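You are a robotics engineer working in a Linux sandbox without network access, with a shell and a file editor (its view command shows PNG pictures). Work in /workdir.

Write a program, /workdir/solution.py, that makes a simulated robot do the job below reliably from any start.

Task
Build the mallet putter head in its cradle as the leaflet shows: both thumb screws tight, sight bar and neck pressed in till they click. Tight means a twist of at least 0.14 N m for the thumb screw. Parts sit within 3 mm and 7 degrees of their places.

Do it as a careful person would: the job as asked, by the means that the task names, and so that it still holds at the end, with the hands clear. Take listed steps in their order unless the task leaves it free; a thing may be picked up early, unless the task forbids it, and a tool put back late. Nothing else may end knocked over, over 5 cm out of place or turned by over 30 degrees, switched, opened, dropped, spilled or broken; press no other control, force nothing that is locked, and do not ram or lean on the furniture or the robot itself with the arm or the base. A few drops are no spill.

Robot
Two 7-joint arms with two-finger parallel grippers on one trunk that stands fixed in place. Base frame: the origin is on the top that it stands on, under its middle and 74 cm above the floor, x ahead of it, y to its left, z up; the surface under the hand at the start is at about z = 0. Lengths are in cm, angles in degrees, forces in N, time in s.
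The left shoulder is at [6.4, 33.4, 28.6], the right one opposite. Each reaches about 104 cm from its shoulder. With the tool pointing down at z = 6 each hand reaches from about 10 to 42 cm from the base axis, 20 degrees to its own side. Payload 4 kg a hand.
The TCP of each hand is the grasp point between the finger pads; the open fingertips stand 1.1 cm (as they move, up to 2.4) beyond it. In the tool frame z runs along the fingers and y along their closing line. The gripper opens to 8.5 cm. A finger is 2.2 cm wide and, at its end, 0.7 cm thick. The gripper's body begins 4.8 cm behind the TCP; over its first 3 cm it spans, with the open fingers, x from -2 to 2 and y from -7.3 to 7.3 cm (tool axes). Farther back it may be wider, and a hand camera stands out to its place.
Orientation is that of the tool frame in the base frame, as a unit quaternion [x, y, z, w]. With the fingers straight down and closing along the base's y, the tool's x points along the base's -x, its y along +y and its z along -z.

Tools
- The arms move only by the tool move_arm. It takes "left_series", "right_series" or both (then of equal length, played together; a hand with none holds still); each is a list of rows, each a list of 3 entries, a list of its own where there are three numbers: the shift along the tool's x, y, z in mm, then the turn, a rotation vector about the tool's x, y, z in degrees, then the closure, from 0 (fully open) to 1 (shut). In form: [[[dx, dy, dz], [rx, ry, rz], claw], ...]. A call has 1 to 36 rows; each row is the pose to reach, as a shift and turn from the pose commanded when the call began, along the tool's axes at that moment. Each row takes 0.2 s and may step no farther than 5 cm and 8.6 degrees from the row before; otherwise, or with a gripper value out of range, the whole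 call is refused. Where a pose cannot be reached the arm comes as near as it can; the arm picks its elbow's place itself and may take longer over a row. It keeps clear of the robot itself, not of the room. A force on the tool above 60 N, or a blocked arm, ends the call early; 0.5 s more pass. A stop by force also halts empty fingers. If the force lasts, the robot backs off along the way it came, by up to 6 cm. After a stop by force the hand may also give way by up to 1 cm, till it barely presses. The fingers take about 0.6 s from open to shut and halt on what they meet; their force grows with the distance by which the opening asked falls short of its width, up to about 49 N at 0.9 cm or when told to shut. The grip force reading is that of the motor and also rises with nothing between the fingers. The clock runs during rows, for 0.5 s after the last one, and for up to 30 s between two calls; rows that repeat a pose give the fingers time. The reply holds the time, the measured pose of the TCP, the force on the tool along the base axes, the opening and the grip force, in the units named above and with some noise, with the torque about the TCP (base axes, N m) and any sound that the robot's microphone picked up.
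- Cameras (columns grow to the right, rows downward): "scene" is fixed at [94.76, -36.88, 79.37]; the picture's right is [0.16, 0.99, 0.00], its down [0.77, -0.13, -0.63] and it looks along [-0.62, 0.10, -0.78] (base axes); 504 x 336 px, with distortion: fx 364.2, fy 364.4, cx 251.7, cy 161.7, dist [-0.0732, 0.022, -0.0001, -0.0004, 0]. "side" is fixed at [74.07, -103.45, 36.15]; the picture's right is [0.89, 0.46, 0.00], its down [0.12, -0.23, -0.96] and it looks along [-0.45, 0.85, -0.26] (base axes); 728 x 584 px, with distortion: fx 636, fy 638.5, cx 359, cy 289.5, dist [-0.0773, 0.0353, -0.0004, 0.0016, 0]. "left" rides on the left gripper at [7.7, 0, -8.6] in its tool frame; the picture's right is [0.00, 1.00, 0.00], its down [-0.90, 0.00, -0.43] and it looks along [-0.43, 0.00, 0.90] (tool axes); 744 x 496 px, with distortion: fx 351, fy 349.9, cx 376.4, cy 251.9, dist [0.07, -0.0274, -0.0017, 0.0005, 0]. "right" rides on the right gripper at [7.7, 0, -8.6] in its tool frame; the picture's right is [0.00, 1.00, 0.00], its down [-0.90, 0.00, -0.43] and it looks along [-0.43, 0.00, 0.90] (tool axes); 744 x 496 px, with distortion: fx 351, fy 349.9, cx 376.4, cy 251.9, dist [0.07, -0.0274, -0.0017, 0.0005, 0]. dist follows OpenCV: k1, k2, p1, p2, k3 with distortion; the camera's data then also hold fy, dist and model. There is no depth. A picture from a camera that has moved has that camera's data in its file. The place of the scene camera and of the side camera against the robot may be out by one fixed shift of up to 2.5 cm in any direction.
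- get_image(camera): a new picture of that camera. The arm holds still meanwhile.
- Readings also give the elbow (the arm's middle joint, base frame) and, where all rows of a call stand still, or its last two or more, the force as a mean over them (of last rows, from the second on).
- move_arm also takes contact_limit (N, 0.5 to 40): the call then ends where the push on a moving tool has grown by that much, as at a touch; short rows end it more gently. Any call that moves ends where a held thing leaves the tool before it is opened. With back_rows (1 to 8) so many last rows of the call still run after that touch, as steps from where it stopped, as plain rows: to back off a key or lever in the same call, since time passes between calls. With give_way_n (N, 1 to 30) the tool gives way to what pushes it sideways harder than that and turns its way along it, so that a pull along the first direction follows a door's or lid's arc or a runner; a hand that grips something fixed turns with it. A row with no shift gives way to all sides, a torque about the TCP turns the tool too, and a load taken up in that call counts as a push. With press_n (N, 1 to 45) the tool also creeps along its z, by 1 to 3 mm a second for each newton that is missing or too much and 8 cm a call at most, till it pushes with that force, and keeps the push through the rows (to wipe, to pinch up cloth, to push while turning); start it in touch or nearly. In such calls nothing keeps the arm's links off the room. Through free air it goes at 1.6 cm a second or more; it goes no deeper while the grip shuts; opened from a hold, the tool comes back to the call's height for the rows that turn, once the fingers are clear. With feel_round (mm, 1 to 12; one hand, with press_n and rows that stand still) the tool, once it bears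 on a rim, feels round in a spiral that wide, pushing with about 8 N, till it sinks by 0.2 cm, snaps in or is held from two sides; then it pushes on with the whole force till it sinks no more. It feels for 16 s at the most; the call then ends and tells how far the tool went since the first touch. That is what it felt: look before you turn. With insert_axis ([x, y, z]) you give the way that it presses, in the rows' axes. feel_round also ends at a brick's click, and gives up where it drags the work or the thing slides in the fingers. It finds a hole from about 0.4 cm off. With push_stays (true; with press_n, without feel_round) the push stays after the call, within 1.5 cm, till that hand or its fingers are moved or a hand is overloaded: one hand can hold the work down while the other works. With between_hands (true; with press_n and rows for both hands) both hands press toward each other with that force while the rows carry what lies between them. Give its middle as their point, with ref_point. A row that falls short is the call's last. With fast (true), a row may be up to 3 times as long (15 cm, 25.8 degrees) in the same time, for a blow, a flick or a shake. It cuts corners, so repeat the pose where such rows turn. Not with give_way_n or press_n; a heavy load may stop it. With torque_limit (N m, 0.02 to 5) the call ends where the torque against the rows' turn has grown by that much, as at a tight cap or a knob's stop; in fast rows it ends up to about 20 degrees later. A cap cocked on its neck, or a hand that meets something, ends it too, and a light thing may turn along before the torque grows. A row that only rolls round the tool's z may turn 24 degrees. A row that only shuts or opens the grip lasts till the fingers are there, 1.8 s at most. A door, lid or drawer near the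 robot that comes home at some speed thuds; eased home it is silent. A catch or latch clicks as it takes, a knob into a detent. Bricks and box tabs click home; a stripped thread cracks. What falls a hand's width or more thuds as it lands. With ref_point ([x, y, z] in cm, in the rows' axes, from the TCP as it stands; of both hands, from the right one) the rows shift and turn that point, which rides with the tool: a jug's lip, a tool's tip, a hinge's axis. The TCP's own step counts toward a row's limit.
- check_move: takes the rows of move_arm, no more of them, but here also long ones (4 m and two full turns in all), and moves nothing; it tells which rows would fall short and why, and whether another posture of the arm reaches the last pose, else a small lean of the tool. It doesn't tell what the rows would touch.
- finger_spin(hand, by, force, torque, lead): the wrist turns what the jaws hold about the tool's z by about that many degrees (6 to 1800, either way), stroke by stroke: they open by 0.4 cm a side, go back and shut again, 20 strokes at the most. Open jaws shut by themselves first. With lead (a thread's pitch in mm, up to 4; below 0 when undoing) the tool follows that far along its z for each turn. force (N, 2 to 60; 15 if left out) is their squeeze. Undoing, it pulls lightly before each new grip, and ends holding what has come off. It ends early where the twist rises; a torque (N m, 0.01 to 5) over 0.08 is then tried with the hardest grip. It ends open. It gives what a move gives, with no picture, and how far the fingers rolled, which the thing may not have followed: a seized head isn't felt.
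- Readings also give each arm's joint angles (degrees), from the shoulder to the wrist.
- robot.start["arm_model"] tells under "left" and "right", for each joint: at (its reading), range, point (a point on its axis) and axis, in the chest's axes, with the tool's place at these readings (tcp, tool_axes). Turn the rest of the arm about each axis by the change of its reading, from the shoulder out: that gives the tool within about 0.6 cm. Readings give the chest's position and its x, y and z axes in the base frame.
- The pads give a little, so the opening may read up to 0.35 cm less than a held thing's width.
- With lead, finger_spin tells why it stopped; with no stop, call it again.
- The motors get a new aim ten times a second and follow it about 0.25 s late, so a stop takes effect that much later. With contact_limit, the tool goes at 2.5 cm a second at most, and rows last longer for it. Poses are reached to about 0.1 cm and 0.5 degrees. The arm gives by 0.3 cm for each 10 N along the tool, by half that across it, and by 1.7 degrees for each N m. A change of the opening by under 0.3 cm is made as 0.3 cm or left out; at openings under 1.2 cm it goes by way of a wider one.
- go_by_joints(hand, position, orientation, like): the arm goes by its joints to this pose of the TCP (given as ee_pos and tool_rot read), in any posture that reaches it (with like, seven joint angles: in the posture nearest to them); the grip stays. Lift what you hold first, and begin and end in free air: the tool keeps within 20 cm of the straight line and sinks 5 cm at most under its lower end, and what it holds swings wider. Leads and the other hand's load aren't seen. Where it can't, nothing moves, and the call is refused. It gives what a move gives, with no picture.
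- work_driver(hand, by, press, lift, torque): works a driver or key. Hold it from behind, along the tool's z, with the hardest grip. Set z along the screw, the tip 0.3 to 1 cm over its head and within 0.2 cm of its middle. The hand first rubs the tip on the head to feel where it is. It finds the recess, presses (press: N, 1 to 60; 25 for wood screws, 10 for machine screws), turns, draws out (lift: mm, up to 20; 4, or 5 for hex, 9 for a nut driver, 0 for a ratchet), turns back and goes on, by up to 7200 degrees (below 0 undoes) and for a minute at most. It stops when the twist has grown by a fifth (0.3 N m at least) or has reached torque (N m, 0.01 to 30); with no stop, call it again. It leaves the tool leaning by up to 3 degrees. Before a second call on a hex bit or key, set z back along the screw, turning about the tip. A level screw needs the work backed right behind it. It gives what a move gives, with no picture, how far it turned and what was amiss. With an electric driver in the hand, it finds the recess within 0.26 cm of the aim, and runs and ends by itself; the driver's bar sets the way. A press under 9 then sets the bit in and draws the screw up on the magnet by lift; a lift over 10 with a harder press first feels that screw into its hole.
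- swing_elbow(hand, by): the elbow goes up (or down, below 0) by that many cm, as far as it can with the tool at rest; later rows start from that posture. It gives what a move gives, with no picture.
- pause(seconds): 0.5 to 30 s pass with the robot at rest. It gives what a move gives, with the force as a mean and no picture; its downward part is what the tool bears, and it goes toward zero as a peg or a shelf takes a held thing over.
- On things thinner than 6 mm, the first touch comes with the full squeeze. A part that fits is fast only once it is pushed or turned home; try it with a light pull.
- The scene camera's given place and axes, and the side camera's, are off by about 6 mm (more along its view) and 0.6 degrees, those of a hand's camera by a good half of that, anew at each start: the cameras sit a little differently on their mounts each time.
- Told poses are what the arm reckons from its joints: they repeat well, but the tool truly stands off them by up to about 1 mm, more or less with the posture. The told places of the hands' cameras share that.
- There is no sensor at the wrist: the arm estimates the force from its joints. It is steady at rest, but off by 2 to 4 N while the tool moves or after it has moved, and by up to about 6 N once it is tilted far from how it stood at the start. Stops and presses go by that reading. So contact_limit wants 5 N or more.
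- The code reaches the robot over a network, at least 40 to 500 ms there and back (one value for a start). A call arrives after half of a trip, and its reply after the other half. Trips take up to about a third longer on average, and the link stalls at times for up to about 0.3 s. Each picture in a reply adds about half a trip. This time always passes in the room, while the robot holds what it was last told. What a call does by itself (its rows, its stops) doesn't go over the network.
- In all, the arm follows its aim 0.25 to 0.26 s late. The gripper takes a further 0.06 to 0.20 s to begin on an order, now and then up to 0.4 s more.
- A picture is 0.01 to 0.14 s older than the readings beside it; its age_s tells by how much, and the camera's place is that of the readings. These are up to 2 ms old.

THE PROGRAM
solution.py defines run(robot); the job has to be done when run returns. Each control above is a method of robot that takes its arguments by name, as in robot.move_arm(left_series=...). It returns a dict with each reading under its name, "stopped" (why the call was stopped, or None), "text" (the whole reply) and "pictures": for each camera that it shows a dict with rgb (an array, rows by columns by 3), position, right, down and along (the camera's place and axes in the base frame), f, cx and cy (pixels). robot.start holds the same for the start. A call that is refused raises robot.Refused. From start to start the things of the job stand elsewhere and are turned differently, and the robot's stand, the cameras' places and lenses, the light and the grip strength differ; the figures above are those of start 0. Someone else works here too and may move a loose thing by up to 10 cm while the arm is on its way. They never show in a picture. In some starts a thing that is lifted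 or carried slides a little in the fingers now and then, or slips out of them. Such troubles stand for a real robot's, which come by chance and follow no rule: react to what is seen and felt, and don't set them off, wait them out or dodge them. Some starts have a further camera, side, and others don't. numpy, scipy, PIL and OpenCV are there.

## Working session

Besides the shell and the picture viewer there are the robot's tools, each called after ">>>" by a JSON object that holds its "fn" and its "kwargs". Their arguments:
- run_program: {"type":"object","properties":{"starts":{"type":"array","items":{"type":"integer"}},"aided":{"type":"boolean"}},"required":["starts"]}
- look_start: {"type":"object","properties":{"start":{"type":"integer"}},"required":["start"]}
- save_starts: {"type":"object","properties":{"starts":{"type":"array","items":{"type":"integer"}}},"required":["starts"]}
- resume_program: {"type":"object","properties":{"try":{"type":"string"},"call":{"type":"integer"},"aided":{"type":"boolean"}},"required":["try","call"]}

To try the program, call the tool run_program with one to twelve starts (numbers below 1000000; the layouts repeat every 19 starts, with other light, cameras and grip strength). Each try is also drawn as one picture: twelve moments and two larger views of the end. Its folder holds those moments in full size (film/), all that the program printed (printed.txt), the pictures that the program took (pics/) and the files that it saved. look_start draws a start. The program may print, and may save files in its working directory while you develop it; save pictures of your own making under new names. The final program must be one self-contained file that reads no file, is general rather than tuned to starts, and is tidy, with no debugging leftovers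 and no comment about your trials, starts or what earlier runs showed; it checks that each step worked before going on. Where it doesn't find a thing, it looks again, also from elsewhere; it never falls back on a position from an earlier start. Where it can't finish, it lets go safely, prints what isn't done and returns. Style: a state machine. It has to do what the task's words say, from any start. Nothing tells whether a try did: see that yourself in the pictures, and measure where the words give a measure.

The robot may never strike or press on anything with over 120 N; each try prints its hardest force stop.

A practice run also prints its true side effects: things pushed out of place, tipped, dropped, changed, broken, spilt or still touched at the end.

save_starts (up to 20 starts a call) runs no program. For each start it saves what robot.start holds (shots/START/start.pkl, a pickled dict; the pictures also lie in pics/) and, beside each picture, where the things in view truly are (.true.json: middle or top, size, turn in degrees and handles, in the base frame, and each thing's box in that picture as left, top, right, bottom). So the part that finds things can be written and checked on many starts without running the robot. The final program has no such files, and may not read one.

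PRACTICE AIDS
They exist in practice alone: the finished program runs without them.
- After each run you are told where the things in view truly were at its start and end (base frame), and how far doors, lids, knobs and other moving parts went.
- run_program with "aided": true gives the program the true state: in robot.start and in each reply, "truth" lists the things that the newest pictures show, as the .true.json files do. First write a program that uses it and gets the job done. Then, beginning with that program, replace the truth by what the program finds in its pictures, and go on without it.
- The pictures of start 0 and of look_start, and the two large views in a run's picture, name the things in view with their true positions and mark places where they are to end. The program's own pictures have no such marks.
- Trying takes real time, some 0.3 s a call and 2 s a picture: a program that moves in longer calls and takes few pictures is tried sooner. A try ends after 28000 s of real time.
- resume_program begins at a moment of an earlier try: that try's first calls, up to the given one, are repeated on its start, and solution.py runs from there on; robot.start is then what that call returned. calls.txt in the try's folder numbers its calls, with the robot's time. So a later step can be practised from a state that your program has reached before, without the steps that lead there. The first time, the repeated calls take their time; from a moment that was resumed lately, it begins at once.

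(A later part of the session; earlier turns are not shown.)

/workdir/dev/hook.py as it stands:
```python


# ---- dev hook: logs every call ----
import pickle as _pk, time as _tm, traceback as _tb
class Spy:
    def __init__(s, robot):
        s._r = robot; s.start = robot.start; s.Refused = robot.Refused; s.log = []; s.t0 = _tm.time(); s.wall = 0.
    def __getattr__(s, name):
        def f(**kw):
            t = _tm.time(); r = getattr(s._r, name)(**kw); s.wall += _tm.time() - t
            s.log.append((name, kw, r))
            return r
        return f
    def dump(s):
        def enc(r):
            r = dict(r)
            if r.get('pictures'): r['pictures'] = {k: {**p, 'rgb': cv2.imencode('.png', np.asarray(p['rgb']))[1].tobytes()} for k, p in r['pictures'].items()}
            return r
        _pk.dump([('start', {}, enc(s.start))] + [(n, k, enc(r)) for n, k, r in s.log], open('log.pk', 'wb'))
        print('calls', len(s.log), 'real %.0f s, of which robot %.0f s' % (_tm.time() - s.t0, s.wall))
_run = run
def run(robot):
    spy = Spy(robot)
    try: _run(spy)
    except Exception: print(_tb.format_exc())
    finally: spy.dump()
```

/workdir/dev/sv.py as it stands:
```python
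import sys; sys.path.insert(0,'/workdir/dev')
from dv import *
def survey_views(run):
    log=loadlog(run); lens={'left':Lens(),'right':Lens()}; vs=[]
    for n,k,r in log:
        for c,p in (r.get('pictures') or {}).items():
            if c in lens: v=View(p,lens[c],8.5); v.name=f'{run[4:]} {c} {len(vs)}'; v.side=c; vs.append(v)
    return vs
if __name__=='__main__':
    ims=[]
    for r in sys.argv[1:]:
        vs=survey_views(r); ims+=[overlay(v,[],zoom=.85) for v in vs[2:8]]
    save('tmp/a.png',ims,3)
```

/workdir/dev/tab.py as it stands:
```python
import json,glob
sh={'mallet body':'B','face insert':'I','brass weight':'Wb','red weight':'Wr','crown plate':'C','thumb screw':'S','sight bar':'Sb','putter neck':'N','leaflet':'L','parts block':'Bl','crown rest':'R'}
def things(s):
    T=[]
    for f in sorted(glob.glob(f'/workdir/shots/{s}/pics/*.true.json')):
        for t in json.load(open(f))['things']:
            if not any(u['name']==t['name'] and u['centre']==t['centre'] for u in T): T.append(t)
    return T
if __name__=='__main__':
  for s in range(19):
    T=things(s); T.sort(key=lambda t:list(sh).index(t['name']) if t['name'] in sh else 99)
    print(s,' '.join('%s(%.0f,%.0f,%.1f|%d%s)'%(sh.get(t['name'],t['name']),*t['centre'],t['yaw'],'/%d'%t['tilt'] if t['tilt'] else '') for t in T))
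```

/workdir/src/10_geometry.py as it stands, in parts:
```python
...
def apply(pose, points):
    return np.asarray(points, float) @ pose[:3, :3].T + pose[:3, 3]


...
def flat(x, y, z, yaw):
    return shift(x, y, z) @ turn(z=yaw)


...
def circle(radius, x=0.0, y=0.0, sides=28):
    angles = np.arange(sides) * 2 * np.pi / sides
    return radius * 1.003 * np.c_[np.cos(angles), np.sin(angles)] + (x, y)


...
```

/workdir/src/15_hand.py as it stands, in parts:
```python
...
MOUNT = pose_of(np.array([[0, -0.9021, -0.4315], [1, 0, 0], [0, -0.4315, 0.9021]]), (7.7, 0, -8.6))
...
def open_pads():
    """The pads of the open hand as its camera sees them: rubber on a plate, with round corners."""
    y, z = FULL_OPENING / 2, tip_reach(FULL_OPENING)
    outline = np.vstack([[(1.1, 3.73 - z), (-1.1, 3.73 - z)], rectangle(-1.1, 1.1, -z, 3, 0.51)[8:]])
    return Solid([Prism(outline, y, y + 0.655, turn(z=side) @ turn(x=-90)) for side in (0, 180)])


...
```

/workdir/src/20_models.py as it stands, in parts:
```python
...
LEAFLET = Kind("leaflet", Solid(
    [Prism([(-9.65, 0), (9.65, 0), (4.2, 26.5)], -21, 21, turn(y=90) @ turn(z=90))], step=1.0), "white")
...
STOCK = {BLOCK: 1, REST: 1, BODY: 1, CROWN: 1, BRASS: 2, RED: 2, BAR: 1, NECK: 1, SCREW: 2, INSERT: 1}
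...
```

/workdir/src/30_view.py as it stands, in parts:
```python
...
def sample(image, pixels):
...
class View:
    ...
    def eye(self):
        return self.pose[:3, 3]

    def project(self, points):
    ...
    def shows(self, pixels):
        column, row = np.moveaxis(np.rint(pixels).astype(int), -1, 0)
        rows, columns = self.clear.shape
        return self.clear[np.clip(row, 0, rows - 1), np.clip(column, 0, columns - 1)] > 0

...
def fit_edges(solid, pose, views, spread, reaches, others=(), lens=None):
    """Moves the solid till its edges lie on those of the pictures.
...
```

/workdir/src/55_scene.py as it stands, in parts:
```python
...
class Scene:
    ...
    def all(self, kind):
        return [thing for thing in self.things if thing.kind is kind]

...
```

View /workdir/tmp/a.png

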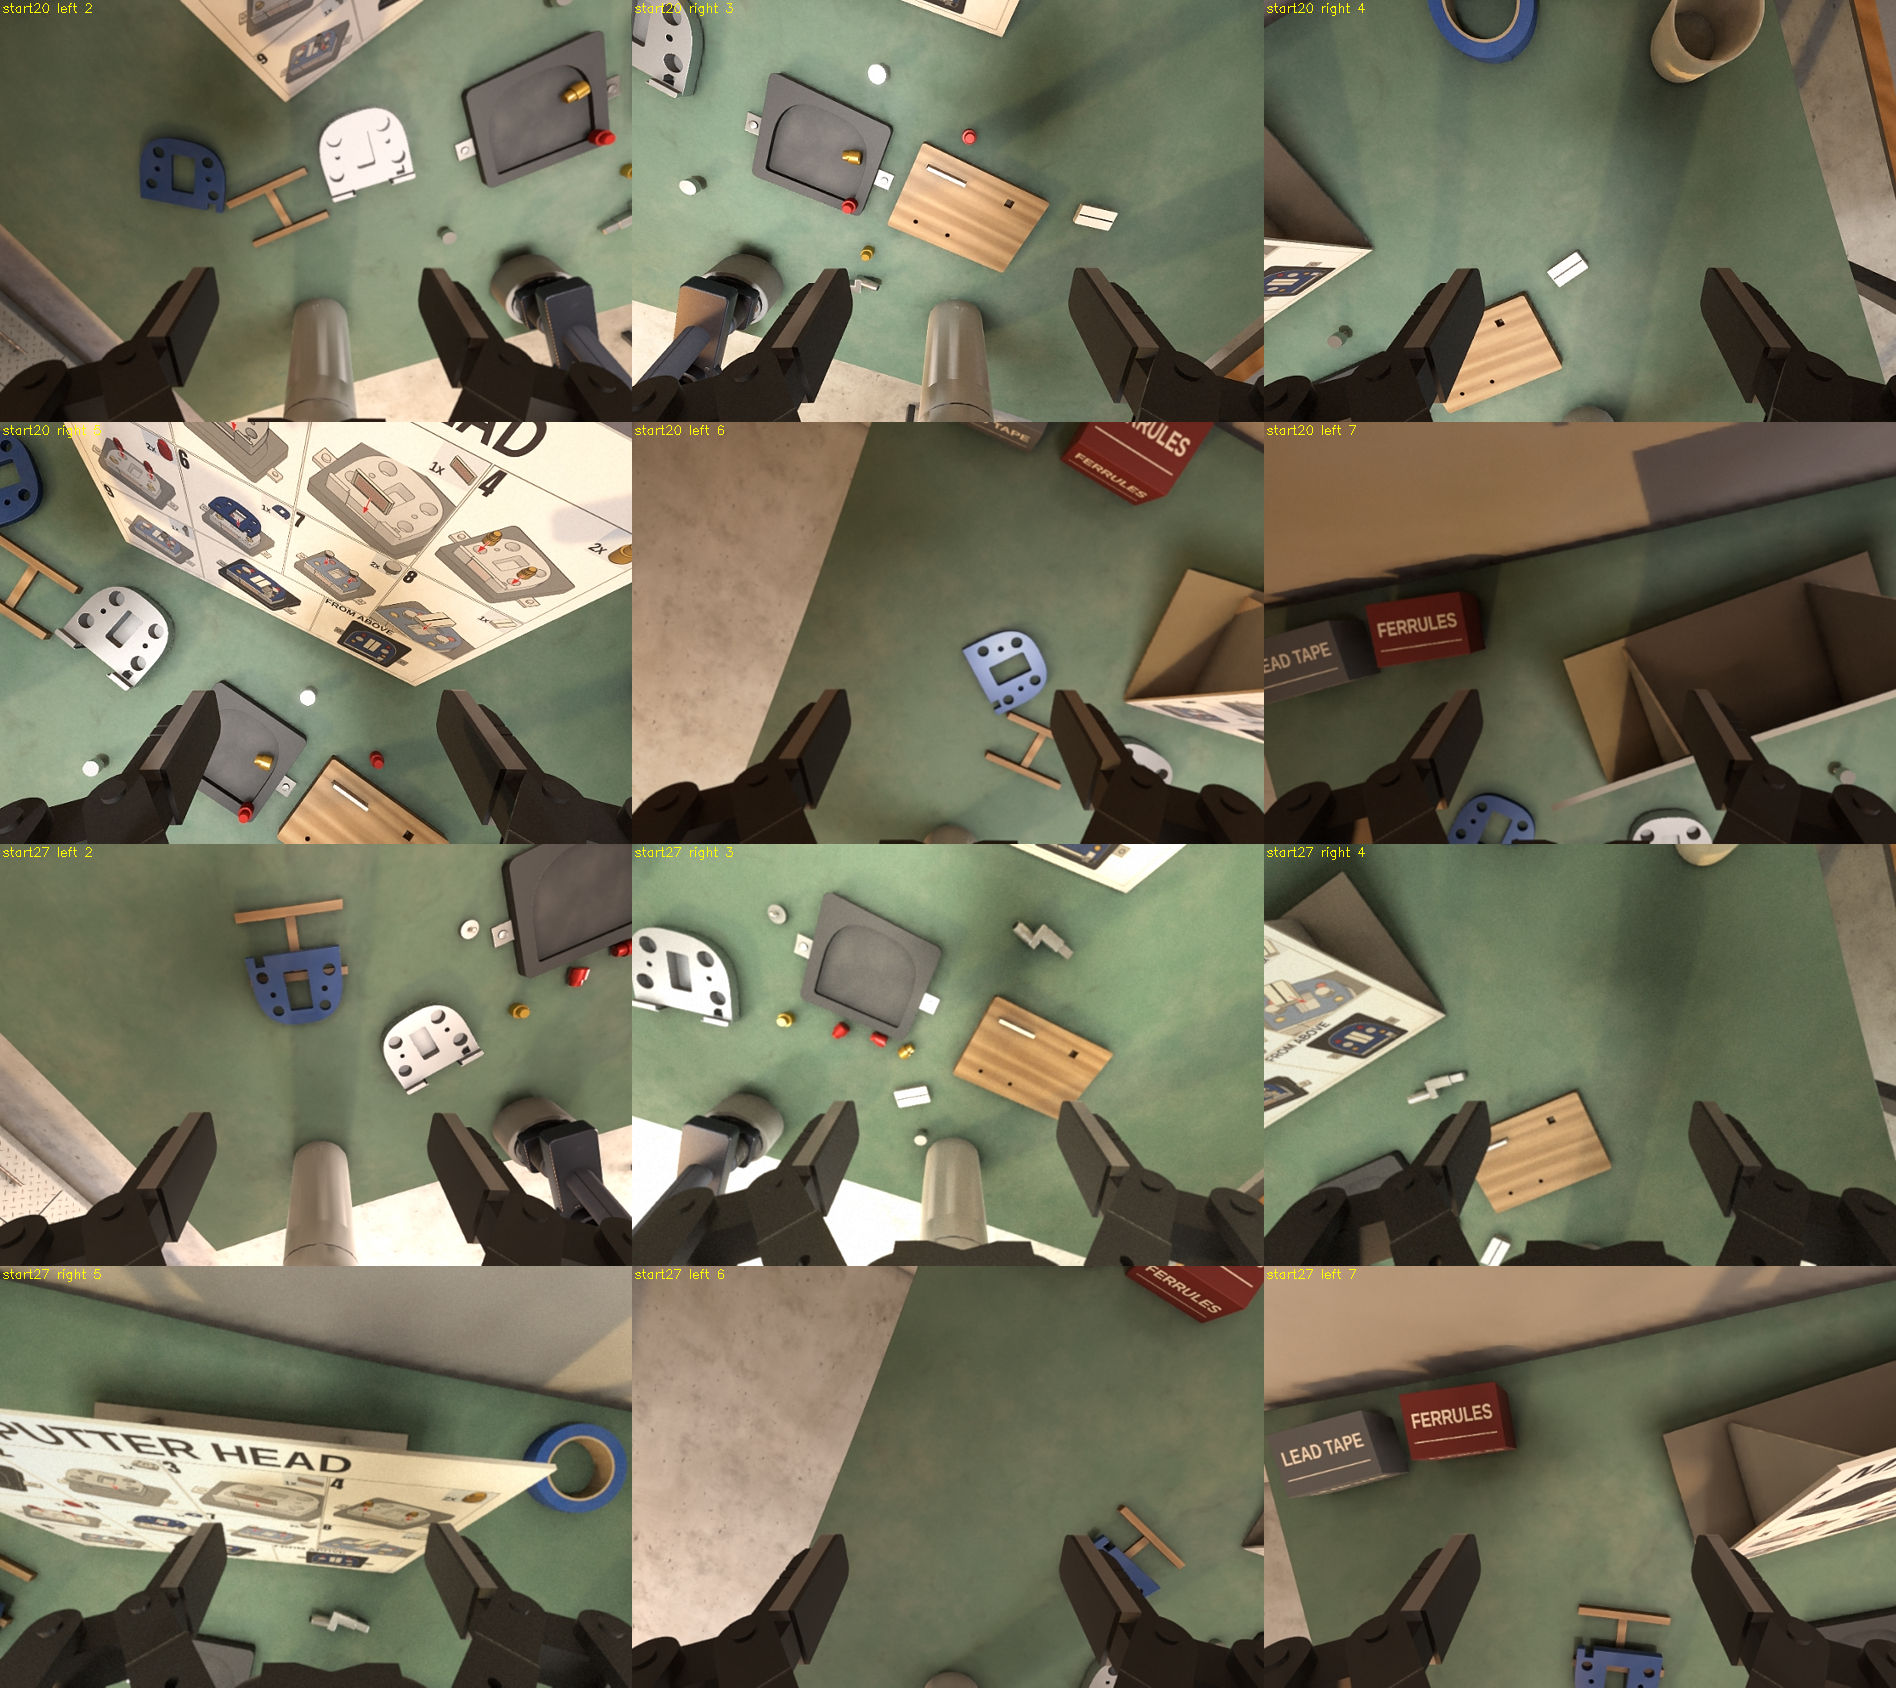

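```bash
cd /workdir && cat > dev/col.py <<'E'
import sys; sys.path.insert(0,'/workdir/dev')
from sv import *
from tab import things
KIND={k.name:k for k in list(STOCK)+[LEAFLET]}
def calib(vs):
    P_=open_pads()
    for side in ('left','right'):
        ws=[v for v in vs if v.side==side]; l=ws[0].lens; keep=[(v.told,v.clear) for v in ws]
        for v in ws: v.told=MOUNT.copy(); v.clear=np.ones_like(v.clear); v.clear[-4:]=0
        fit_edges(P_,np.eye(4),ws,[1e-4]*6,(30,20,14,9,6,4,3,2,2),lens=l)
        for v,(t,c) in zip(ws,keep): v.told=t; v.clear=c
def logs(im):
    l=np.log(im+6); return np.stack([l[...,0]-l[...,1],l[...,2]-l[...,1],l[...,1]],-1)
def matcol(v):
    f=logs(v.image[::4,::4])[v.clear[::4,::4]>0]; g=(f[:,0]+f[:,1]<-.25)&(f[:,0]<-.05)&(f[:,1]<0); return np.median(f[g],0),f[g]
if __name__=='__main__':
  import collections
  D=collections.defaultdict(list); rng=np.random.default_rng(0)
  for s in (19,20,21,22,23,24,26,27,30,31):
    vs=survey_views(f'008_start{s}'); calib(vs); T=things(s%19)
    for v in vs:
        m,g=matcol(v); F=logs(v.image)-m
        if v is vs[2] or v is vs[3]: print(s,v.side,m.round(2),end=' ')
        for t in T:
            if t['name'] not in KIND or t['name'] in('leaflet','crown rest') or t['tilt']>12 and 'neck' not in t['name']: continue
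            top=t['foot_top_z'][1]; pts={'mallet body':[(2.2,-1,0),(-2.2,-1,0),(0,4,0),(0,-3,0)],'crown plate':[(2.4,-1,0),(-2.4,-1,0)],'parts block':[(0,0,0),(-7,0,0),(7,-3,0)],'sight bar':[(.8,0,0),(-.8,0,0)],'putter neck':[(0,0,0)]}.get(t['name'],[(0,0,0)])
            if t['name']=='mallet body': top=1.8
            if t['name']=='crown plate': top=t['centre'][2]+.4
            if t['name']=='putter neck': top=1.3 if t['tilt']>50 else 5
            w=apply(flat(*t['centre'][:2],top,t['yaw']),pts); px=v.project(w); ok=v.shows(px)&(np.linalg.norm(w-v.eye,axis=1)<58)
            D[t['name']]+=list(sample(F.astype(np.float32),px)[ok])
        w=np.c_[rng.uniform(15,40,400),rng.uniform(-55,15,400),np.zeros(400)]
        ok=np.all([np.hypot(*(w[:,:2]-t['centre'][:2]).T)>(max(t['size'][:2])*.72+4) for t in T],0)&(np.hypot(*(w[:,:2]-(6,-33)).T)>16)
        px=v.project(w); D['mat']+=list(sample(F.astype(np.float32),px)[ok&v.shows(px)])
    print()
  cols={'mat':(0,140,0),'mallet body':(255,255,255),'crown plate':(60,60,255),'parts block':(200,120,60),'sight bar':(255,255,150),'putter neck':(0,255,255),'thumb screw':(255,0,255),'brass weight':(255,200,0),'red weight':(255,0,0),'face insert':(150,150,150)}
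  im=np.zeros((800,1900,3),np.uint8)
  for k,c in cols.items():
    for u,w,l in D[k]:
        r=1 if k=='mat' else 2
        cv2.circle(im,(int(200+u*400),int(300-w*300)),r,c,-1); cv2.circle(im,(int(1200+u*400),int(400-l*250)),r,c,-1)
  for a in np.arange(-.4,2,.2):
    for x0 in(200,1200): cv2.putText(im,'%.1f'%a,(int(x0+a*400),790),0,.4,(255,255,255))
  for a in np.arange(-1.6,1.6,.2): cv2.putText(im,'%.1f'%a,(0,int(300-a*300)),0,.4,(255,255,255)); cv2.putText(im,'%.1f'%a,(1000,int(400-a*250)),0,.4,(255,255,255))
  cv2.imwrite('tmp/a.png',im[...,::-1])
E
python3 dev/col.py
```

```text
19 left [-0.14 -0.17  5.04] 19 right [-0.18 -0.16  4.87] 
20 left [-0.09 -0.19  5.04] 20 right [-0.11 -0.19  4.86] 
21 left [-0.15 -0.16  4.92] 21 right [-0.17 -0.17  5.09] 
22 left [-0.18 -0.17  4.76] 22 right [-0.16 -0.18  4.68] 
23 left [-0.13 -0.22  4.75] 23 right [-0.14 -0.2   4.89] 
24 left [-0.14 -0.2   4.85] 24 right [-0.16 -0.18  4.88] 
26 left [-0.15 -0.22  4.82] 26 right [-0.22 -0.16  4.89] 
27 left [-0.06 -0.25  4.87] 27 right [-0.12 -0.25  5.09] 
30 right [-0.15 -0.22  4.97] 30 right [-0.14 -0.22  4.83] 
31 left [-0.14 -0.21  4.7 ] 31 right [-0.09 -0.25  4.99] 
```

View /workdir/tmp/a.png

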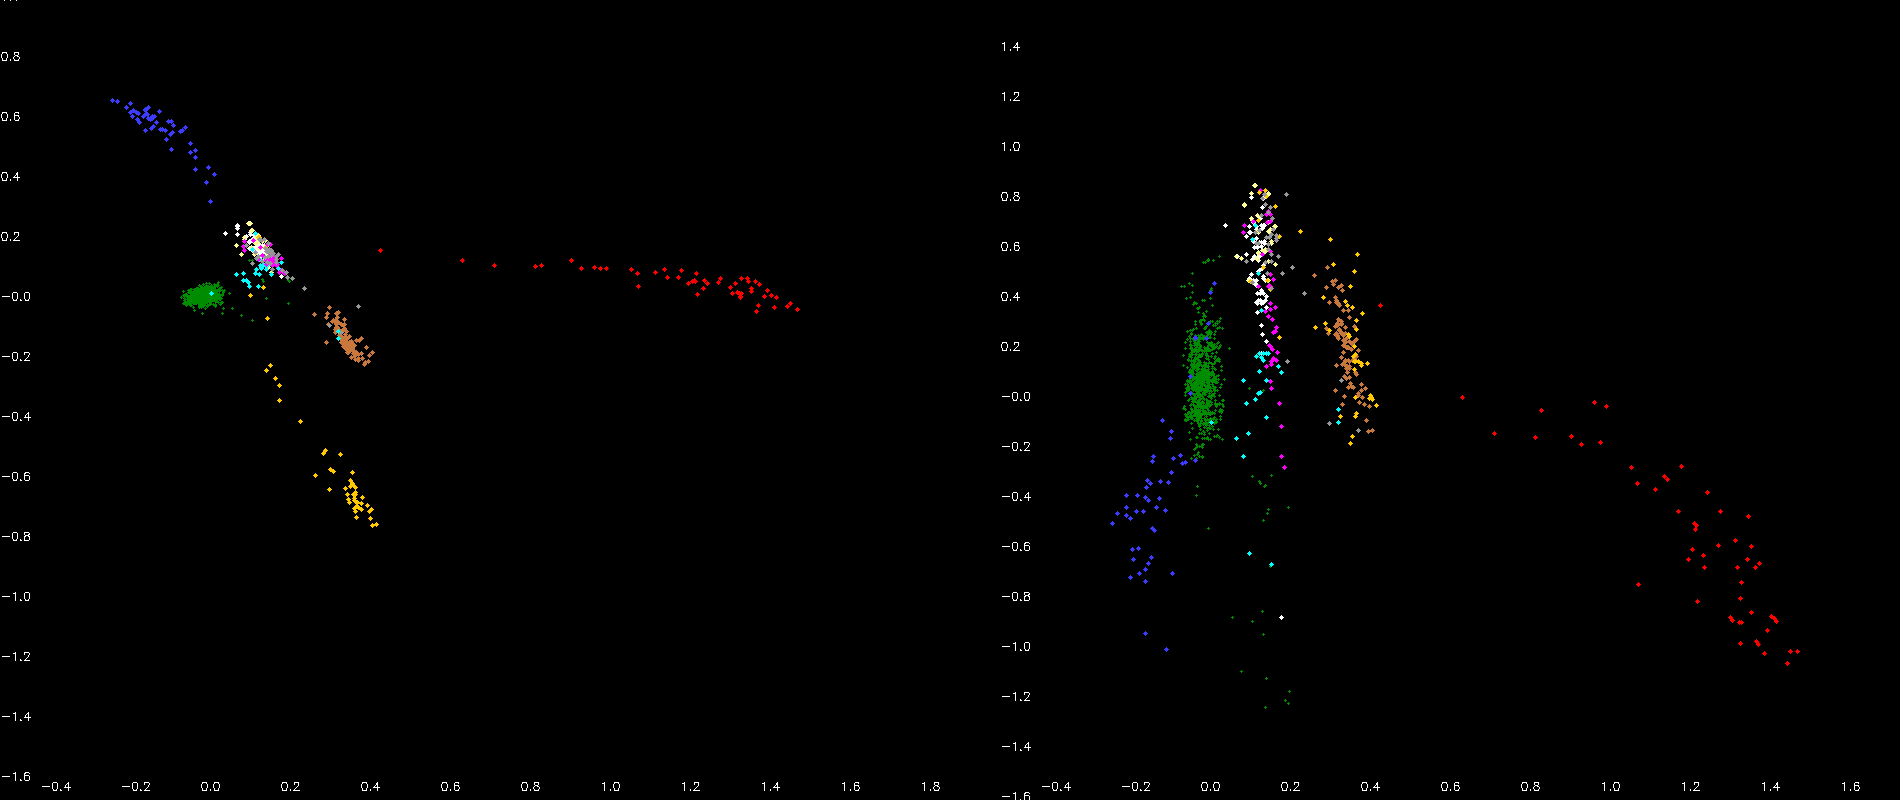

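```bash
cd /workdir && ls && wc -l src/*.py dev/*.py && cat build.sh && cat src/00_head.py src/10_geometry.py
```

```text
build.sh
dev
pics
runs
shots
solution.py
src
start0
tmp
   17 src/00_head.py
  211 src/10_geometry.py
   67 src/15_hand.py
  122 src/20_models.py
  174 src/30_view.py
  199 src/50_arm.py
   97 src/55_scene.py
   45 dev/col.py
  111 dev/dv.py
   19 dev/e1.py
   19 dev/e2.py
   30 dev/e3.py
   27 dev/e4.py
   26 dev/hook.py
   32 dev/kin0.py
   15 dev/m2.py
   13 dev/m3.py
   19 dev/m4.py
   32 dev/m5.py
   23 dev/m6.py
    9 dev/m7.py
   22 dev/m8.py
   42 dev/m_all.py
   19 dev/m_body.py
   16 dev/mont.py
    5 dev/pk2png.py
   27 dev/rect.py
   13 dev/sv.py
   11 dev/t1.py
    5 dev/t2.py
   12 dev/tab.py
   41 dev/x2.py
   41 dev/xlib.py
 1561 total
#!/bin/bash
# ./build.sh            final program; ./build.sh dev [extra files]  with logging hook
cd /workdir
if [ "$1" = dev ]; then shift; cat src/*.py "$@" dev/hook.py > solution.py; else cat src/*.py > solution.py; fi
python3 -m py_compile solution.py && wc -l solution.py; rm -rf __pycache__
"""Builds the mallet putter head in its cradle.

Lengths are in cm, angles in degrees, forces in N.  A pose is a 4 x 4 matrix.  The frames of the
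cradle and of all parts have x along the putter's face, y towards its back and z up, with z = 0
at the underside.

Every thing is known as a solid model.  It is found in the pictures of the hand cameras by its
colours and then measured by its edges.  Grips and ways are planned against these models, and a
state machine works through the steps of the leaflet, checking each before it goes on.
"""
import functools
import itertools

import cv2
import numpy as np
from scipy.spatial.transform import Rotation


# ------------------------------------------------------------------------------------------------
# Poses and solids
# ------------------------------------------------------------------------------------------------

UP = np.array([0.0, 0.0, 1.0])


def unit(v):
    v = np.asarray(v, float)
    return v / np.maximum(np.linalg.norm(v, axis=-1, keepdims=True), 1e-9)


def cross(a, b):
    return a[..., [1, 2, 0]] * b[..., [2, 0, 1]] - a[..., [2, 0, 1]] * b[..., [1, 2, 0]]


def pose_of(rotation, place):
    pose = np.eye(4)
    pose[:3, :3], pose[:3, 3] = rotation, place
    return pose


def shift(x=0.0, y=0.0, z=0.0):
    return pose_of(np.eye(3), (x, y, z))


def turn(x=0.0, y=0.0, z=0.0):
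    return pose_of(cv2.Rodrigues(np.radians([x, y, z]))[0], (0, 0, 0))


def inverse(pose):
    return pose_of(pose[:3, :3].T, -pose[:3, :3].T @ pose[:3, 3])


def apply(pose, points):
    return np.asarray(points, float) @ pose[:3, :3].T + pose[:3, 3]


def rotation_vector(rotation):
    skew = rotation[[2, 0, 1], [1, 2, 0]] - rotation[[1, 2, 0], [2, 0, 1]]
    sine, cosine = np.linalg.norm(skew) / 2, (np.trace(rotation) - 1) / 2
    if cosine < -0.99:
        return Rotation.from_matrix(rotation).as_rotvec(degrees=True)
    return np.degrees(np.arctan2(sine, cosine)) * skew / max(2 * sine, 1e-12)


def difference(a, b):
    """Distance and angle between two poses."""
    return (np.linalg.norm(a[:3, 3] - b[:3, 3]),
            np.linalg.norm(rotation_vector(a[:3, :3].T @ b[:3, :3])))


def between(a, b, share):
    rotation = a @ turn(*share * rotation_vector(a[:3, :3].T @ b[:3, :3]))
    return pose_of(rotation[:3, :3], a[:3, 3] + share * (b[:3, 3] - a[:3, 3]))


def angle_between(a, b):
    return np.degrees(np.arccos(np.clip(unit(a) @ unit(b), -1, 1)))


def tilt_of(pose):
    return angle_between(pose[:3, 2], UP)


def yaw_of(pose):
    return np.degrees(np.arctan2(pose[1, 0], pose[0, 0]))


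def flat(x, y, z, yaw):
    return shift(x, y, z) @ turn(z=yaw)


def swung(pose, axis, target):
    """The pose, turned the shortest way about its origin till that axis of it lies along target."""
    normal = cross(pose[:3, axis], unit(target))
    rotation = turn(*unit(normal) * angle_between(pose[:3, axis], target))
    return pose_of(rotation[:3, :3] @ pose[:3, :3], pose[:3, 3])


def circle(radius, x=0.0, y=0.0, sides=28):
    angles = np.arange(sides) * 2 * np.pi / sides
    return radius * 1.003 * np.c_[np.cos(angles), np.sin(angles)] + (x, y)


def rectangle(x0, x1, y0, y1, radius=0.0):
    arc = np.radians([11, 34, 56, 79] if radius else [45])
    centres = ((x1 - radius, y1 - radius), (x0 + radius, y1 - radius),
               (x0 + radius, y0 + radius), (x1 - radius, y0 + radius))
    return np.vstack([centre + 1.018 * radius * np.c_[np.cos(arc + k * np.pi / 2),
                                                      np.sin(arc + k * np.pi / 2)]
                      for k, centre in enumerate(np.array(centres))])


def dee(half, front, waist, back, power):
    """A straight front, straight sides up to the waist, and a superellipse for the back."""
    angles = np.linspace(0, np.pi, 27)
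    x, y = np.cos(angles), np.sin(angles)
    radius = (np.abs(x) ** power + np.abs(y) ** power) ** (-1 / power)
    curve = np.c_[half * radius * x, waist + (back - waist) * radius * y]
    return np.vstack([[half, front], curve, [-half, front]])


class Prism:
    """A convex outline (anticlockwise), drawn out from low to high along the z of a frame."""

    def __init__(self, outline, low, high, frame=np.eye(4)):
        self.outline, self.low, self.high, self.frame = np.array(outline, float), low, high, frame
        sides = unit(np.roll(self.outline, -1, 0) - self.outline)
        self.outward = np.c_[sides[:, 1], -sides[:, 0], np.zeros(len(sides))]
        self.normals = np.vstack([self.outward, UP, -UP]) @ frame[:3, :3].T
        self.offsets = (np.r_[(self.outward[:, :2] * self.outline).sum(1), high, -low]
                        + self.normals @ frame[:3, 3])
        self.corners = apply(frame, [(x, y, z) for z in (low, high) for x, y in self.outline])

    def distance(self, points):
        """Signed, and never more than the true distance."""
        return (points @ self.normals.T - self.offsets).max(-1)

    def span(self, points, rays):
        """Where rays from the points enter and leave."""
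        rate = rays @ self.normals.T
        rate[np.abs(rate) < 1e-9] = 1e-9
        steps = (self.offsets - points @ self.normals.T) / rate
        return np.where(rate < 0, steps, -np.inf).max(1), np.where(rate > 0, steps, np.inf).min(1)

    def edge_samples(self, step):
        """Points on all edges, each with its tangent and the normals of the two faces there."""
        ends = np.vstack([self.outline, self.outline[:1]])
        run = np.r_[0, np.cumsum(np.linalg.norm(np.diff(ends, axis=0), axis=1))]
        count = max(int(run[-1] / step), 12)
        along = (np.arange(count) + 0.5) * run[-1] / count
        ring = np.c_[np.interp(along, run, ends[:, 0]), np.interp(along, run, ends[:, 1])]
        outward = self.outward[np.searchsorted(run, along) - 1]
        rows = [np.c_[ring, np.full(count, z), cross(UP, outward), outward, np.tile(face, (count, 1))]
                for z, face in ((self.low, -UP), (self.high, UP))]
        count = max(int((self.high - self.low) / step), 2)
        for z in self.low + (np.arange(count) + 0.5) * (self.high - self.low) / count:
            rows.append(np.c_[self.outline, np.tile([z, 0, 0, 1], (len(self.outline), 1)),
                              self.outward, np.roll(self.outward, 1, 0)])
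        samples = np.vstack(rows).reshape(-1, 4, 3) @ self.frame[:3, :3].T
        samples[:, 0] += self.frame[:3, 3]
        return samples


def box(x0, x1, y0, y1, z0, z1, radius=0.0, frame=np.eye(4)):
    return Prism(rectangle(x0, x1, y0, y1, radius), z0, z1, frame)


def rod(radius, z0, z1, x=0.0, y=0.0, frame=np.eye(4)):
    return Prism(circle(radius, x, y), z0, z1, frame)


class Solid:
    """Prisms put together, with others cut out of them."""

    def __init__(self, add, cut=(), step=0.25):
        self.add, self.cut, self.step = list(add), list(cut), step
        self.corners = np.vstack([prism.corners for prism in self.add])
        self.centre = (self.corners.min(0) + self.corners.max(0)) / 2
        self.radius = np.linalg.norm(self.corners - self.centre, axis=1).max()
        self._edges = None

    def distance(self, points):
        distance = np.min([prism.distance(points) for prism in self.add], axis=0)
        for prism in self.cut:
            distance = np.maximum(distance, -prism.distance(points))
        return distance

    def edges(self):
        """Samples of the edges that are left in the solid, and which of them are creases."""
        if self._edges is None:
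            samples = np.vstack([prism.edge_samples(self.step) for prism in self.add + self.cut])
            point, tangent, first, second = samples.transpose(1, 0, 2)
            crease = (first * second).sum(1) < 0.8
            across = cross(tangent, first)
            inside = sum(self.distance(point + 0.01 * a * first + 0.01 * b * across) < 0
                         for a in (-1, 1) for b in (-1, 1))
            rim = unit(first + second) * 0.01
            skin = (self.distance(point + rim) > 0) & (self.distance(point - rim) < 0)
            keep = np.where(crease, inside % 2 == 1, skin)
            self._edges = samples[keep], crease[keep]
        return self._edges

    def hit(self, points, rays):
        """How far rays go from the points till they are in the solid (inf if they miss it)."""
        adds = [prism.span(points, rays) for prism in self.add]
        cuts = [prism.span(points, rays) for prism in self.cut]
        steps = np.array([enter for enter, _ in adds] + [leave for _, leave in cuts])
        steps = np.clip(steps, 0, 1e6) + 0.02
        solid = np.any([(steps > enter) & (steps < leave) for enter, leave in adds], axis=0)
        for enter, leave in cuts:
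            solid &= (steps < enter - 0.01) | (steps > leave)
        return np.where(solid, steps - 0.02, np.inf).min(0)

    def hides(self, points, eye):
        rays = eye - points
        lengths = np.linalg.norm(rays, axis=1)
        rays = rays / lengths[:, None]
        return self.hit(points + 0.05 * rays, rays) < lengths

    def visible_edges(self, eye):
        """Points and tangents of the creases and outlines that show from the eye."""
        samples, crease = self.edges()
        point, tangent, first, second = samples.transpose(1, 0, 2)
        outline = ((eye - point) * first).sum(1) * ((eye - point) * second).sum(1) < 0
        point, tangent = point[crease | outline], tangent[crease | outline]
        seen = ~self.hides(point, eye)
        return point[seen], tangent[seen]
```

```bash
cd /workdir && cat src/15_hand.py src/20_models.py
```

```text
# ------------------------------------------------------------------------------------------------
# The hand, in the tool frame
# ------------------------------------------------------------------------------------------------

FULL_OPENING = 8.5
WRIST = 31.0
DOWN = turn(y=180)
MOUNT = pose_of(np.array([[0, -0.9021, -0.4315], [1, 0, 0], [0, -0.4315, 0.9021]]), (7.7, 0, -8.6))
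HAND_BALLS = np.array([(0, 0, -8.8, 4.1), (0, 0, -12, 4.2), (0, 0, -16, 4.3), (0, 0, -20, 4.5),
                       (0, 0, -24, 4.5), (0, 0, -28, 4.8), (0, 0, -WRIST, 5.2),
                       (0, 2.6, -6.8, 2.2), (0, -2.6, -6.8, 2.2), (0, 0, -6.8, 2.2),
                       (-4.3, 0, -9.7, 2.3), (-4.3, 0, -11.4, 2.3), (8.2, 0, -10.2, 2.6),
                       (5.6, 3, -15.7, 2.6), (5.6, -3, -15.7, 2.6), (5.6, 0, -15.7, 2.6)])


def tip_reach(opening):
    """How far the fingertips stand beyond the TCP."""
    return np.sqrt(5.75 ** 2 - (opening / 2 - 0.55) ** 2) - 3.3


def lean_of(tools):
    """How far tools lean from straight down."""
    return np.degrees(np.arccos(np.clip(-tools[..., 2, 2], -1, 1)))


def finger_prisms(opening):
    """Pad, its backing, knuckle, inner and outer link of both fingers."""
    y, z = opening / 2, tip_reach(opening)
    outlines = (([(y, z - 3.75), (y + 0.7, z - 3.75), (y + 0.7, z), (y, z)], 1.1),
                ([(y + 0.7, z - 3.8), (y + 1.4, z - 3.8), (y + 1.35, z - 0.65), (y + 0.7, z - 0.6)], 0.8),
                ([(y + 0.1, z - 5.4), (y + 3.2, z - 5.6), (y + 3.1, z - 4.4), (y + 1.4, z - 3.7),
                  (y + 0.1, z - 3.7)], 1.4),
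                ([(0.6, -7.6), (1.6, -8.4), (y + 1.3, z - 4.9), (y + 0.1, z - 4.1)], 1.95),
                ([(0.4 * y + 3.4, z - 10.6), (0.4 * y + 5.4, z - 10.6), (y + 3.2, z - 5.0),
                  (y + 1.9, z - 5.0)], 1.4))
    return [Prism(outline, -half, half, turn(z=side) @ turn(y=90) @ turn(z=90))
            for side in (0, 180) for outline, half in outlines]


def open_pads():
    """The pads of the open hand as its camera sees them: rubber on a plate, with round corners."""
    y, z = FULL_OPENING / 2, tip_reach(FULL_OPENING)
    outline = np.vstack([[(1.1, 3.73 - z), (-1.1, 3.73 - z)], rectangle(-1.1, 1.1, -z, 3, 0.51)[8:]])
    return Solid([Prism(outline, y, y + 0.655, turn(z=side) @ turn(x=-90)) for side in (0, 180)])


@functools.lru_cache(maxsize=None)
def hand_balls(opening):
    """Balls (x, y, z, radius) that cover the hand; mere points near the fingertips."""
    y, z = opening / 2, tip_reach(opening)
    balls = [(x, y + out, z - back, 0) for x in np.linspace(-1.1, 1.1, 5)
             for out, back in ((0, 0), (0.7, 0), (0, 0.7), (0, 1.5), (0, 2.6), (0, 3.7))]
    balls += [(x, y + 0.7, z - back, 0) for x in (-1.1, 1.1) for back in (0.7, 1.5, 2.6)]
    balls += [(x, y + 1.35, z - back, 0) for x in (-0.75, 0, 0.75) for back in (0.65, 1.5, 2.6)]
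    balls += [(x, y + out, z - 4.8, 1.0) for x in (-0.8, 0.8) for out in (1.0, 2.3)]
    balls += [(0, y + 2.2, z - 6.3, 1.5), (0, 0.6 * y + 3.5, z - 8.6, 1.7)]
    balls = np.array(balls)
    return np.vstack([HAND_BALLS, balls, balls * (1, -1, 1, 1)])


def carried(poses, balls):
    """The balls as they lie at each of the poses."""
    poses = np.asarray(poses).reshape(-1, 4, 4)
    centres = balls[:, :3] @ poses[:, :3, :3].transpose(0, 2, 1) + poses[:, None, :3, 3]
    return np.concatenate([centres, np.broadcast_to(balls[:, 3:], centres.shape[:2] + (1,))], -1)


# ------------------------------------------------------------------------------------------------
# The things of the job
# ------------------------------------------------------------------------------------------------

class Pinch:
    """Where the pads may meet a part: the middle between them, the turn of their closing line
    from the part's y, the width there, and how far the open jaws may clear the part."""

    def __init__(self, point, azimuth, width, slack=1.6, cost=0.0):
        self.point, self.azimuth, self.width = point, azimuth, width
        self.slack, self.cost = slack, cost


class Kind:
    """A sort of thing.  rests: how it can lie on a flat top.  spins: the turns that leave it
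    looking the same.  colour: of the faces that point up."""

    def __init__(self, name, solid, colour, rests=(np.eye(4),), spins=(0,), pinches=()):
        self.name, self.solid, self.colour, self.pinches = name, solid, colour, pinches
        self.spins = np.array([turn(z=spin) for spin in spins])
        self.round = len(spins) > 4
        self.rests = []
        for rest in rests:
            corners, centre = apply(rest, solid.corners), apply(rest, solid.centre)
            self.rests.append(shift(-centre[0], -centre[1], -corners[:, 2].min()) @ rest)
        points = solid.edges()[0][:, 0]
        points = points[np.unique(np.round(points / 0.6), axis=0, return_index=True)[1]]
        self.balls = np.c_[points, np.zeros(len(points))]


FRONT_POCKETS = ((-4.1, -1.8), (4.1, -1.8))
REAR_POCKETS = ((-3.1, 2.8), (3.1, 2.8))
SCREW_HOLES = ((-3.3, 0.5), (3.3, 0.5))
SOCKET = (4.0, -3.7)
BLOCK_SOCKET = (4.5, 3.9)
BLOCK_SLOT = (-5.0, 4.05)
ALL_ROUND = range(0, 360, 15)


def keyed_square(half, x=0.0, y=0.0):
    return np.array([(1, -1), (1, 1), (-0.35, 1), (-1, 0.35), (-1, -1)]) * half + (x, y)


def weight_kind(name, colour):
    return Kind(name, Solid([rod(0.9, 0, 1.35), rod(0.61, 1.35, 2.15)], step=0.18), colour,
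                (np.eye(4), turn(y=90), turn(y=180)), ALL_ROUND,
                [Pinch((0, 0, 1.9), 0, 1.22, 1.8), Pinch((0, 0, 1.05), 0, 1.8)])


CRADLE = Kind("cradle", Solid(
    [box(-7.19, 7.19, -6.68, 6.68, 0, 1.6, 0.8), box(-9.33, 9.33, -1.66, 0.67, 0, 0.45)]
    + [rod(0.46, 0.45, 0.7, x, -0.45) for x in (-8.43, 8.43)],
    [Prism(dee(5.7, -5.2, -1.3, 5.2, 2.8), 0.8, 1.6)]), "black")

LEAFLET = Kind("leaflet", Solid(
    [Prism([(-9.65, 0), (9.65, 0), (4.2, 26.5)], -21, 21, turn(y=90) @ turn(z=90))], step=1.0), "white")

BLOCK = Kind("parts block", Solid(
    [box(-9.5, 9.5, -6.5, 6.5, 0, 1.4, 0.3)],
    [box(-0.57, 0.57, -0.57, 0.57, 0.2, 1.4, frame=shift(*BLOCK_SOCKET)),
     box(-2.78, 2.78, -0.29, 0.29, 0.2, 1.4, frame=shift(*BLOCK_SLOT)),
     rod(0.33, 0.2, 1.4, -6, -4.15), rod(0.33, 0.2, 1.4, -1, -4.15)]), "wood")

REST = Kind("crown rest", Solid(
    [box(-6.2, 6.2, 3.1, 4.1, 0, 1), box(-6.2, 6.2, -4.1, -3.1, 0, 1), box(-0.5, 0.5, -3.5, 3.5, 0, 0.6)]),
    "wood", spins=(0, 180))

BODY = Kind("mallet body", Solid(
    [Prism(dee(5.6, -4.42, -1.3, 5.1, 2.8), 0, 1.8), box(-5.6, 5.6, -5.1, -4.42, 0, 2.6, 0.2)],
    [box(-2.77, 2.77, -4.95, -4.39, 0.4, 2.6), box(-2.42, 2.42, -5.1, -4.95, 0.4, 2.6),
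     box(-1.2, 1.2, -1.9, 2.7, 0.4, 1.8, 0.3), Prism(keyed_square(0.55, *SOCKET), 0.4, 1.8)]
    + [rod(0.95, 0.4, 1.8, *place) for place in FRONT_POCKETS + REAR_POCKETS]
    + [rod(0.325, 0.5, 1.8, *place) for place in SCREW_HOLES]), "steel",
    pinches=[Pinch((x, -0.2, 1.45), 90, 4.4, 1.0) for x in (-3.4, 3.4)])

CROWN = Kind("crown plate", Solid(
    [Prism(dee(5.6, -4.32, -1.3, 5.08, 2.8), 0, 0.8)],
    [box(-1.51, 1.51, -2.21, 3.01, 0, 0.8, 0.15), box(3.41, 4.6, -4.4, -3.1, 0, 0.8)]
    + [rod(0.75, 0, 0.8, *place) for place in FRONT_POCKETS + REAR_POCKETS]
    + [rod(0.38, 0, 0.8, *place) for place in SCREW_HOLES]), "blue",
    pinches=[Pinch((x, -0.6, 0.5), 90, 4.09, 1.4) for x in (-3.555, 3.555)]
    + [Pinch((0, 4.045, 0.5), 0, 2.07, 1.6, 1.0)])

INSERT = Kind("face insert", Solid([box(-2.7, 2.7, -0.24, 0.24, 0, 2.2)], step=0.18), "white",
              (np.eye(4), turn(x=90)), (0, 180),
              [Pinch((0, 0, 1.9), 0, 0.48, 2.0), Pinch((0, 0, 1.5), 90, 5.4, 1.6, 1.0)])

BRASS = weight_kind("brass weight", "brass")

RED = weight_kind("red weight", "red")

SCREW = Kind("thumb screw", Solid([rod(0.3, 0, 1.1), rod(0.99, 1.1, 2.05)], step=0.18), "steel",
             (np.eye(4), turn(y=90), turn(y=180), turn(y=57.5)), ALL_ROUND,
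             [Pinch((0, 0, 1.65), 0, 2.0)])

BAR = Kind("sight bar", Solid([box(-1.45, 1.45, -2.55, 2.55, 0, 1, 0.1)],
                              [box(-0.1, 0.1, -2.42, 2.42, 0.97, 1)], step=0.18), "white",
           (np.eye(4), turn(y=90), turn(y=180)), (0, 180),
           [Pinch((0, 0, 0.8), 90, 2.9), Pinch((0, 0, 0.8), 0, 5.1, cost=0.5)])

NECK = Kind("putter neck", Solid(
    [Prism(keyed_square(0.5), 0, 1.8), box(-0.64, 0.64, -0.64, 0.64, 1.8, 4.8),
     box(-0.64, 0.64, -2.03, 0.64, 4.28, 5.25),
     rod(0.62, 0, 3.0, frame=shift(0, -1.38, 5.15) @ turn(y=18))], step=0.18), "steel",
    (turn(y=-90), turn(x=-90), turn(y=78)),
    pinches=[Pinch((0, -0.7, 4.8), 0, 2.68), Pinch((0, -0.3, 4.7), 90, 1.28, 3.0, 0.5)])

STOCK = {BLOCK: 1, REST: 1, BODY: 1, CROWN: 1, BRASS: 2, RED: 2, BAR: 1, NECK: 1, SCREW: 2, INSERT: 1}

POLE = Solid([rod(4.9, 0, 8), box(-12, 7.5, -3.3, 3.3, 7.5, 11.5),
              rod(2.4, 0, 120, frame=shift(0.5, 0, 10) @ turn(y=-16))])


class Thing:
    def __init__(self, kind, pose):
        self.kind, self.pose = kind, pose

    @property
    def centre(self):
        return apply(self.pose, self.kind.solid.centre)
```

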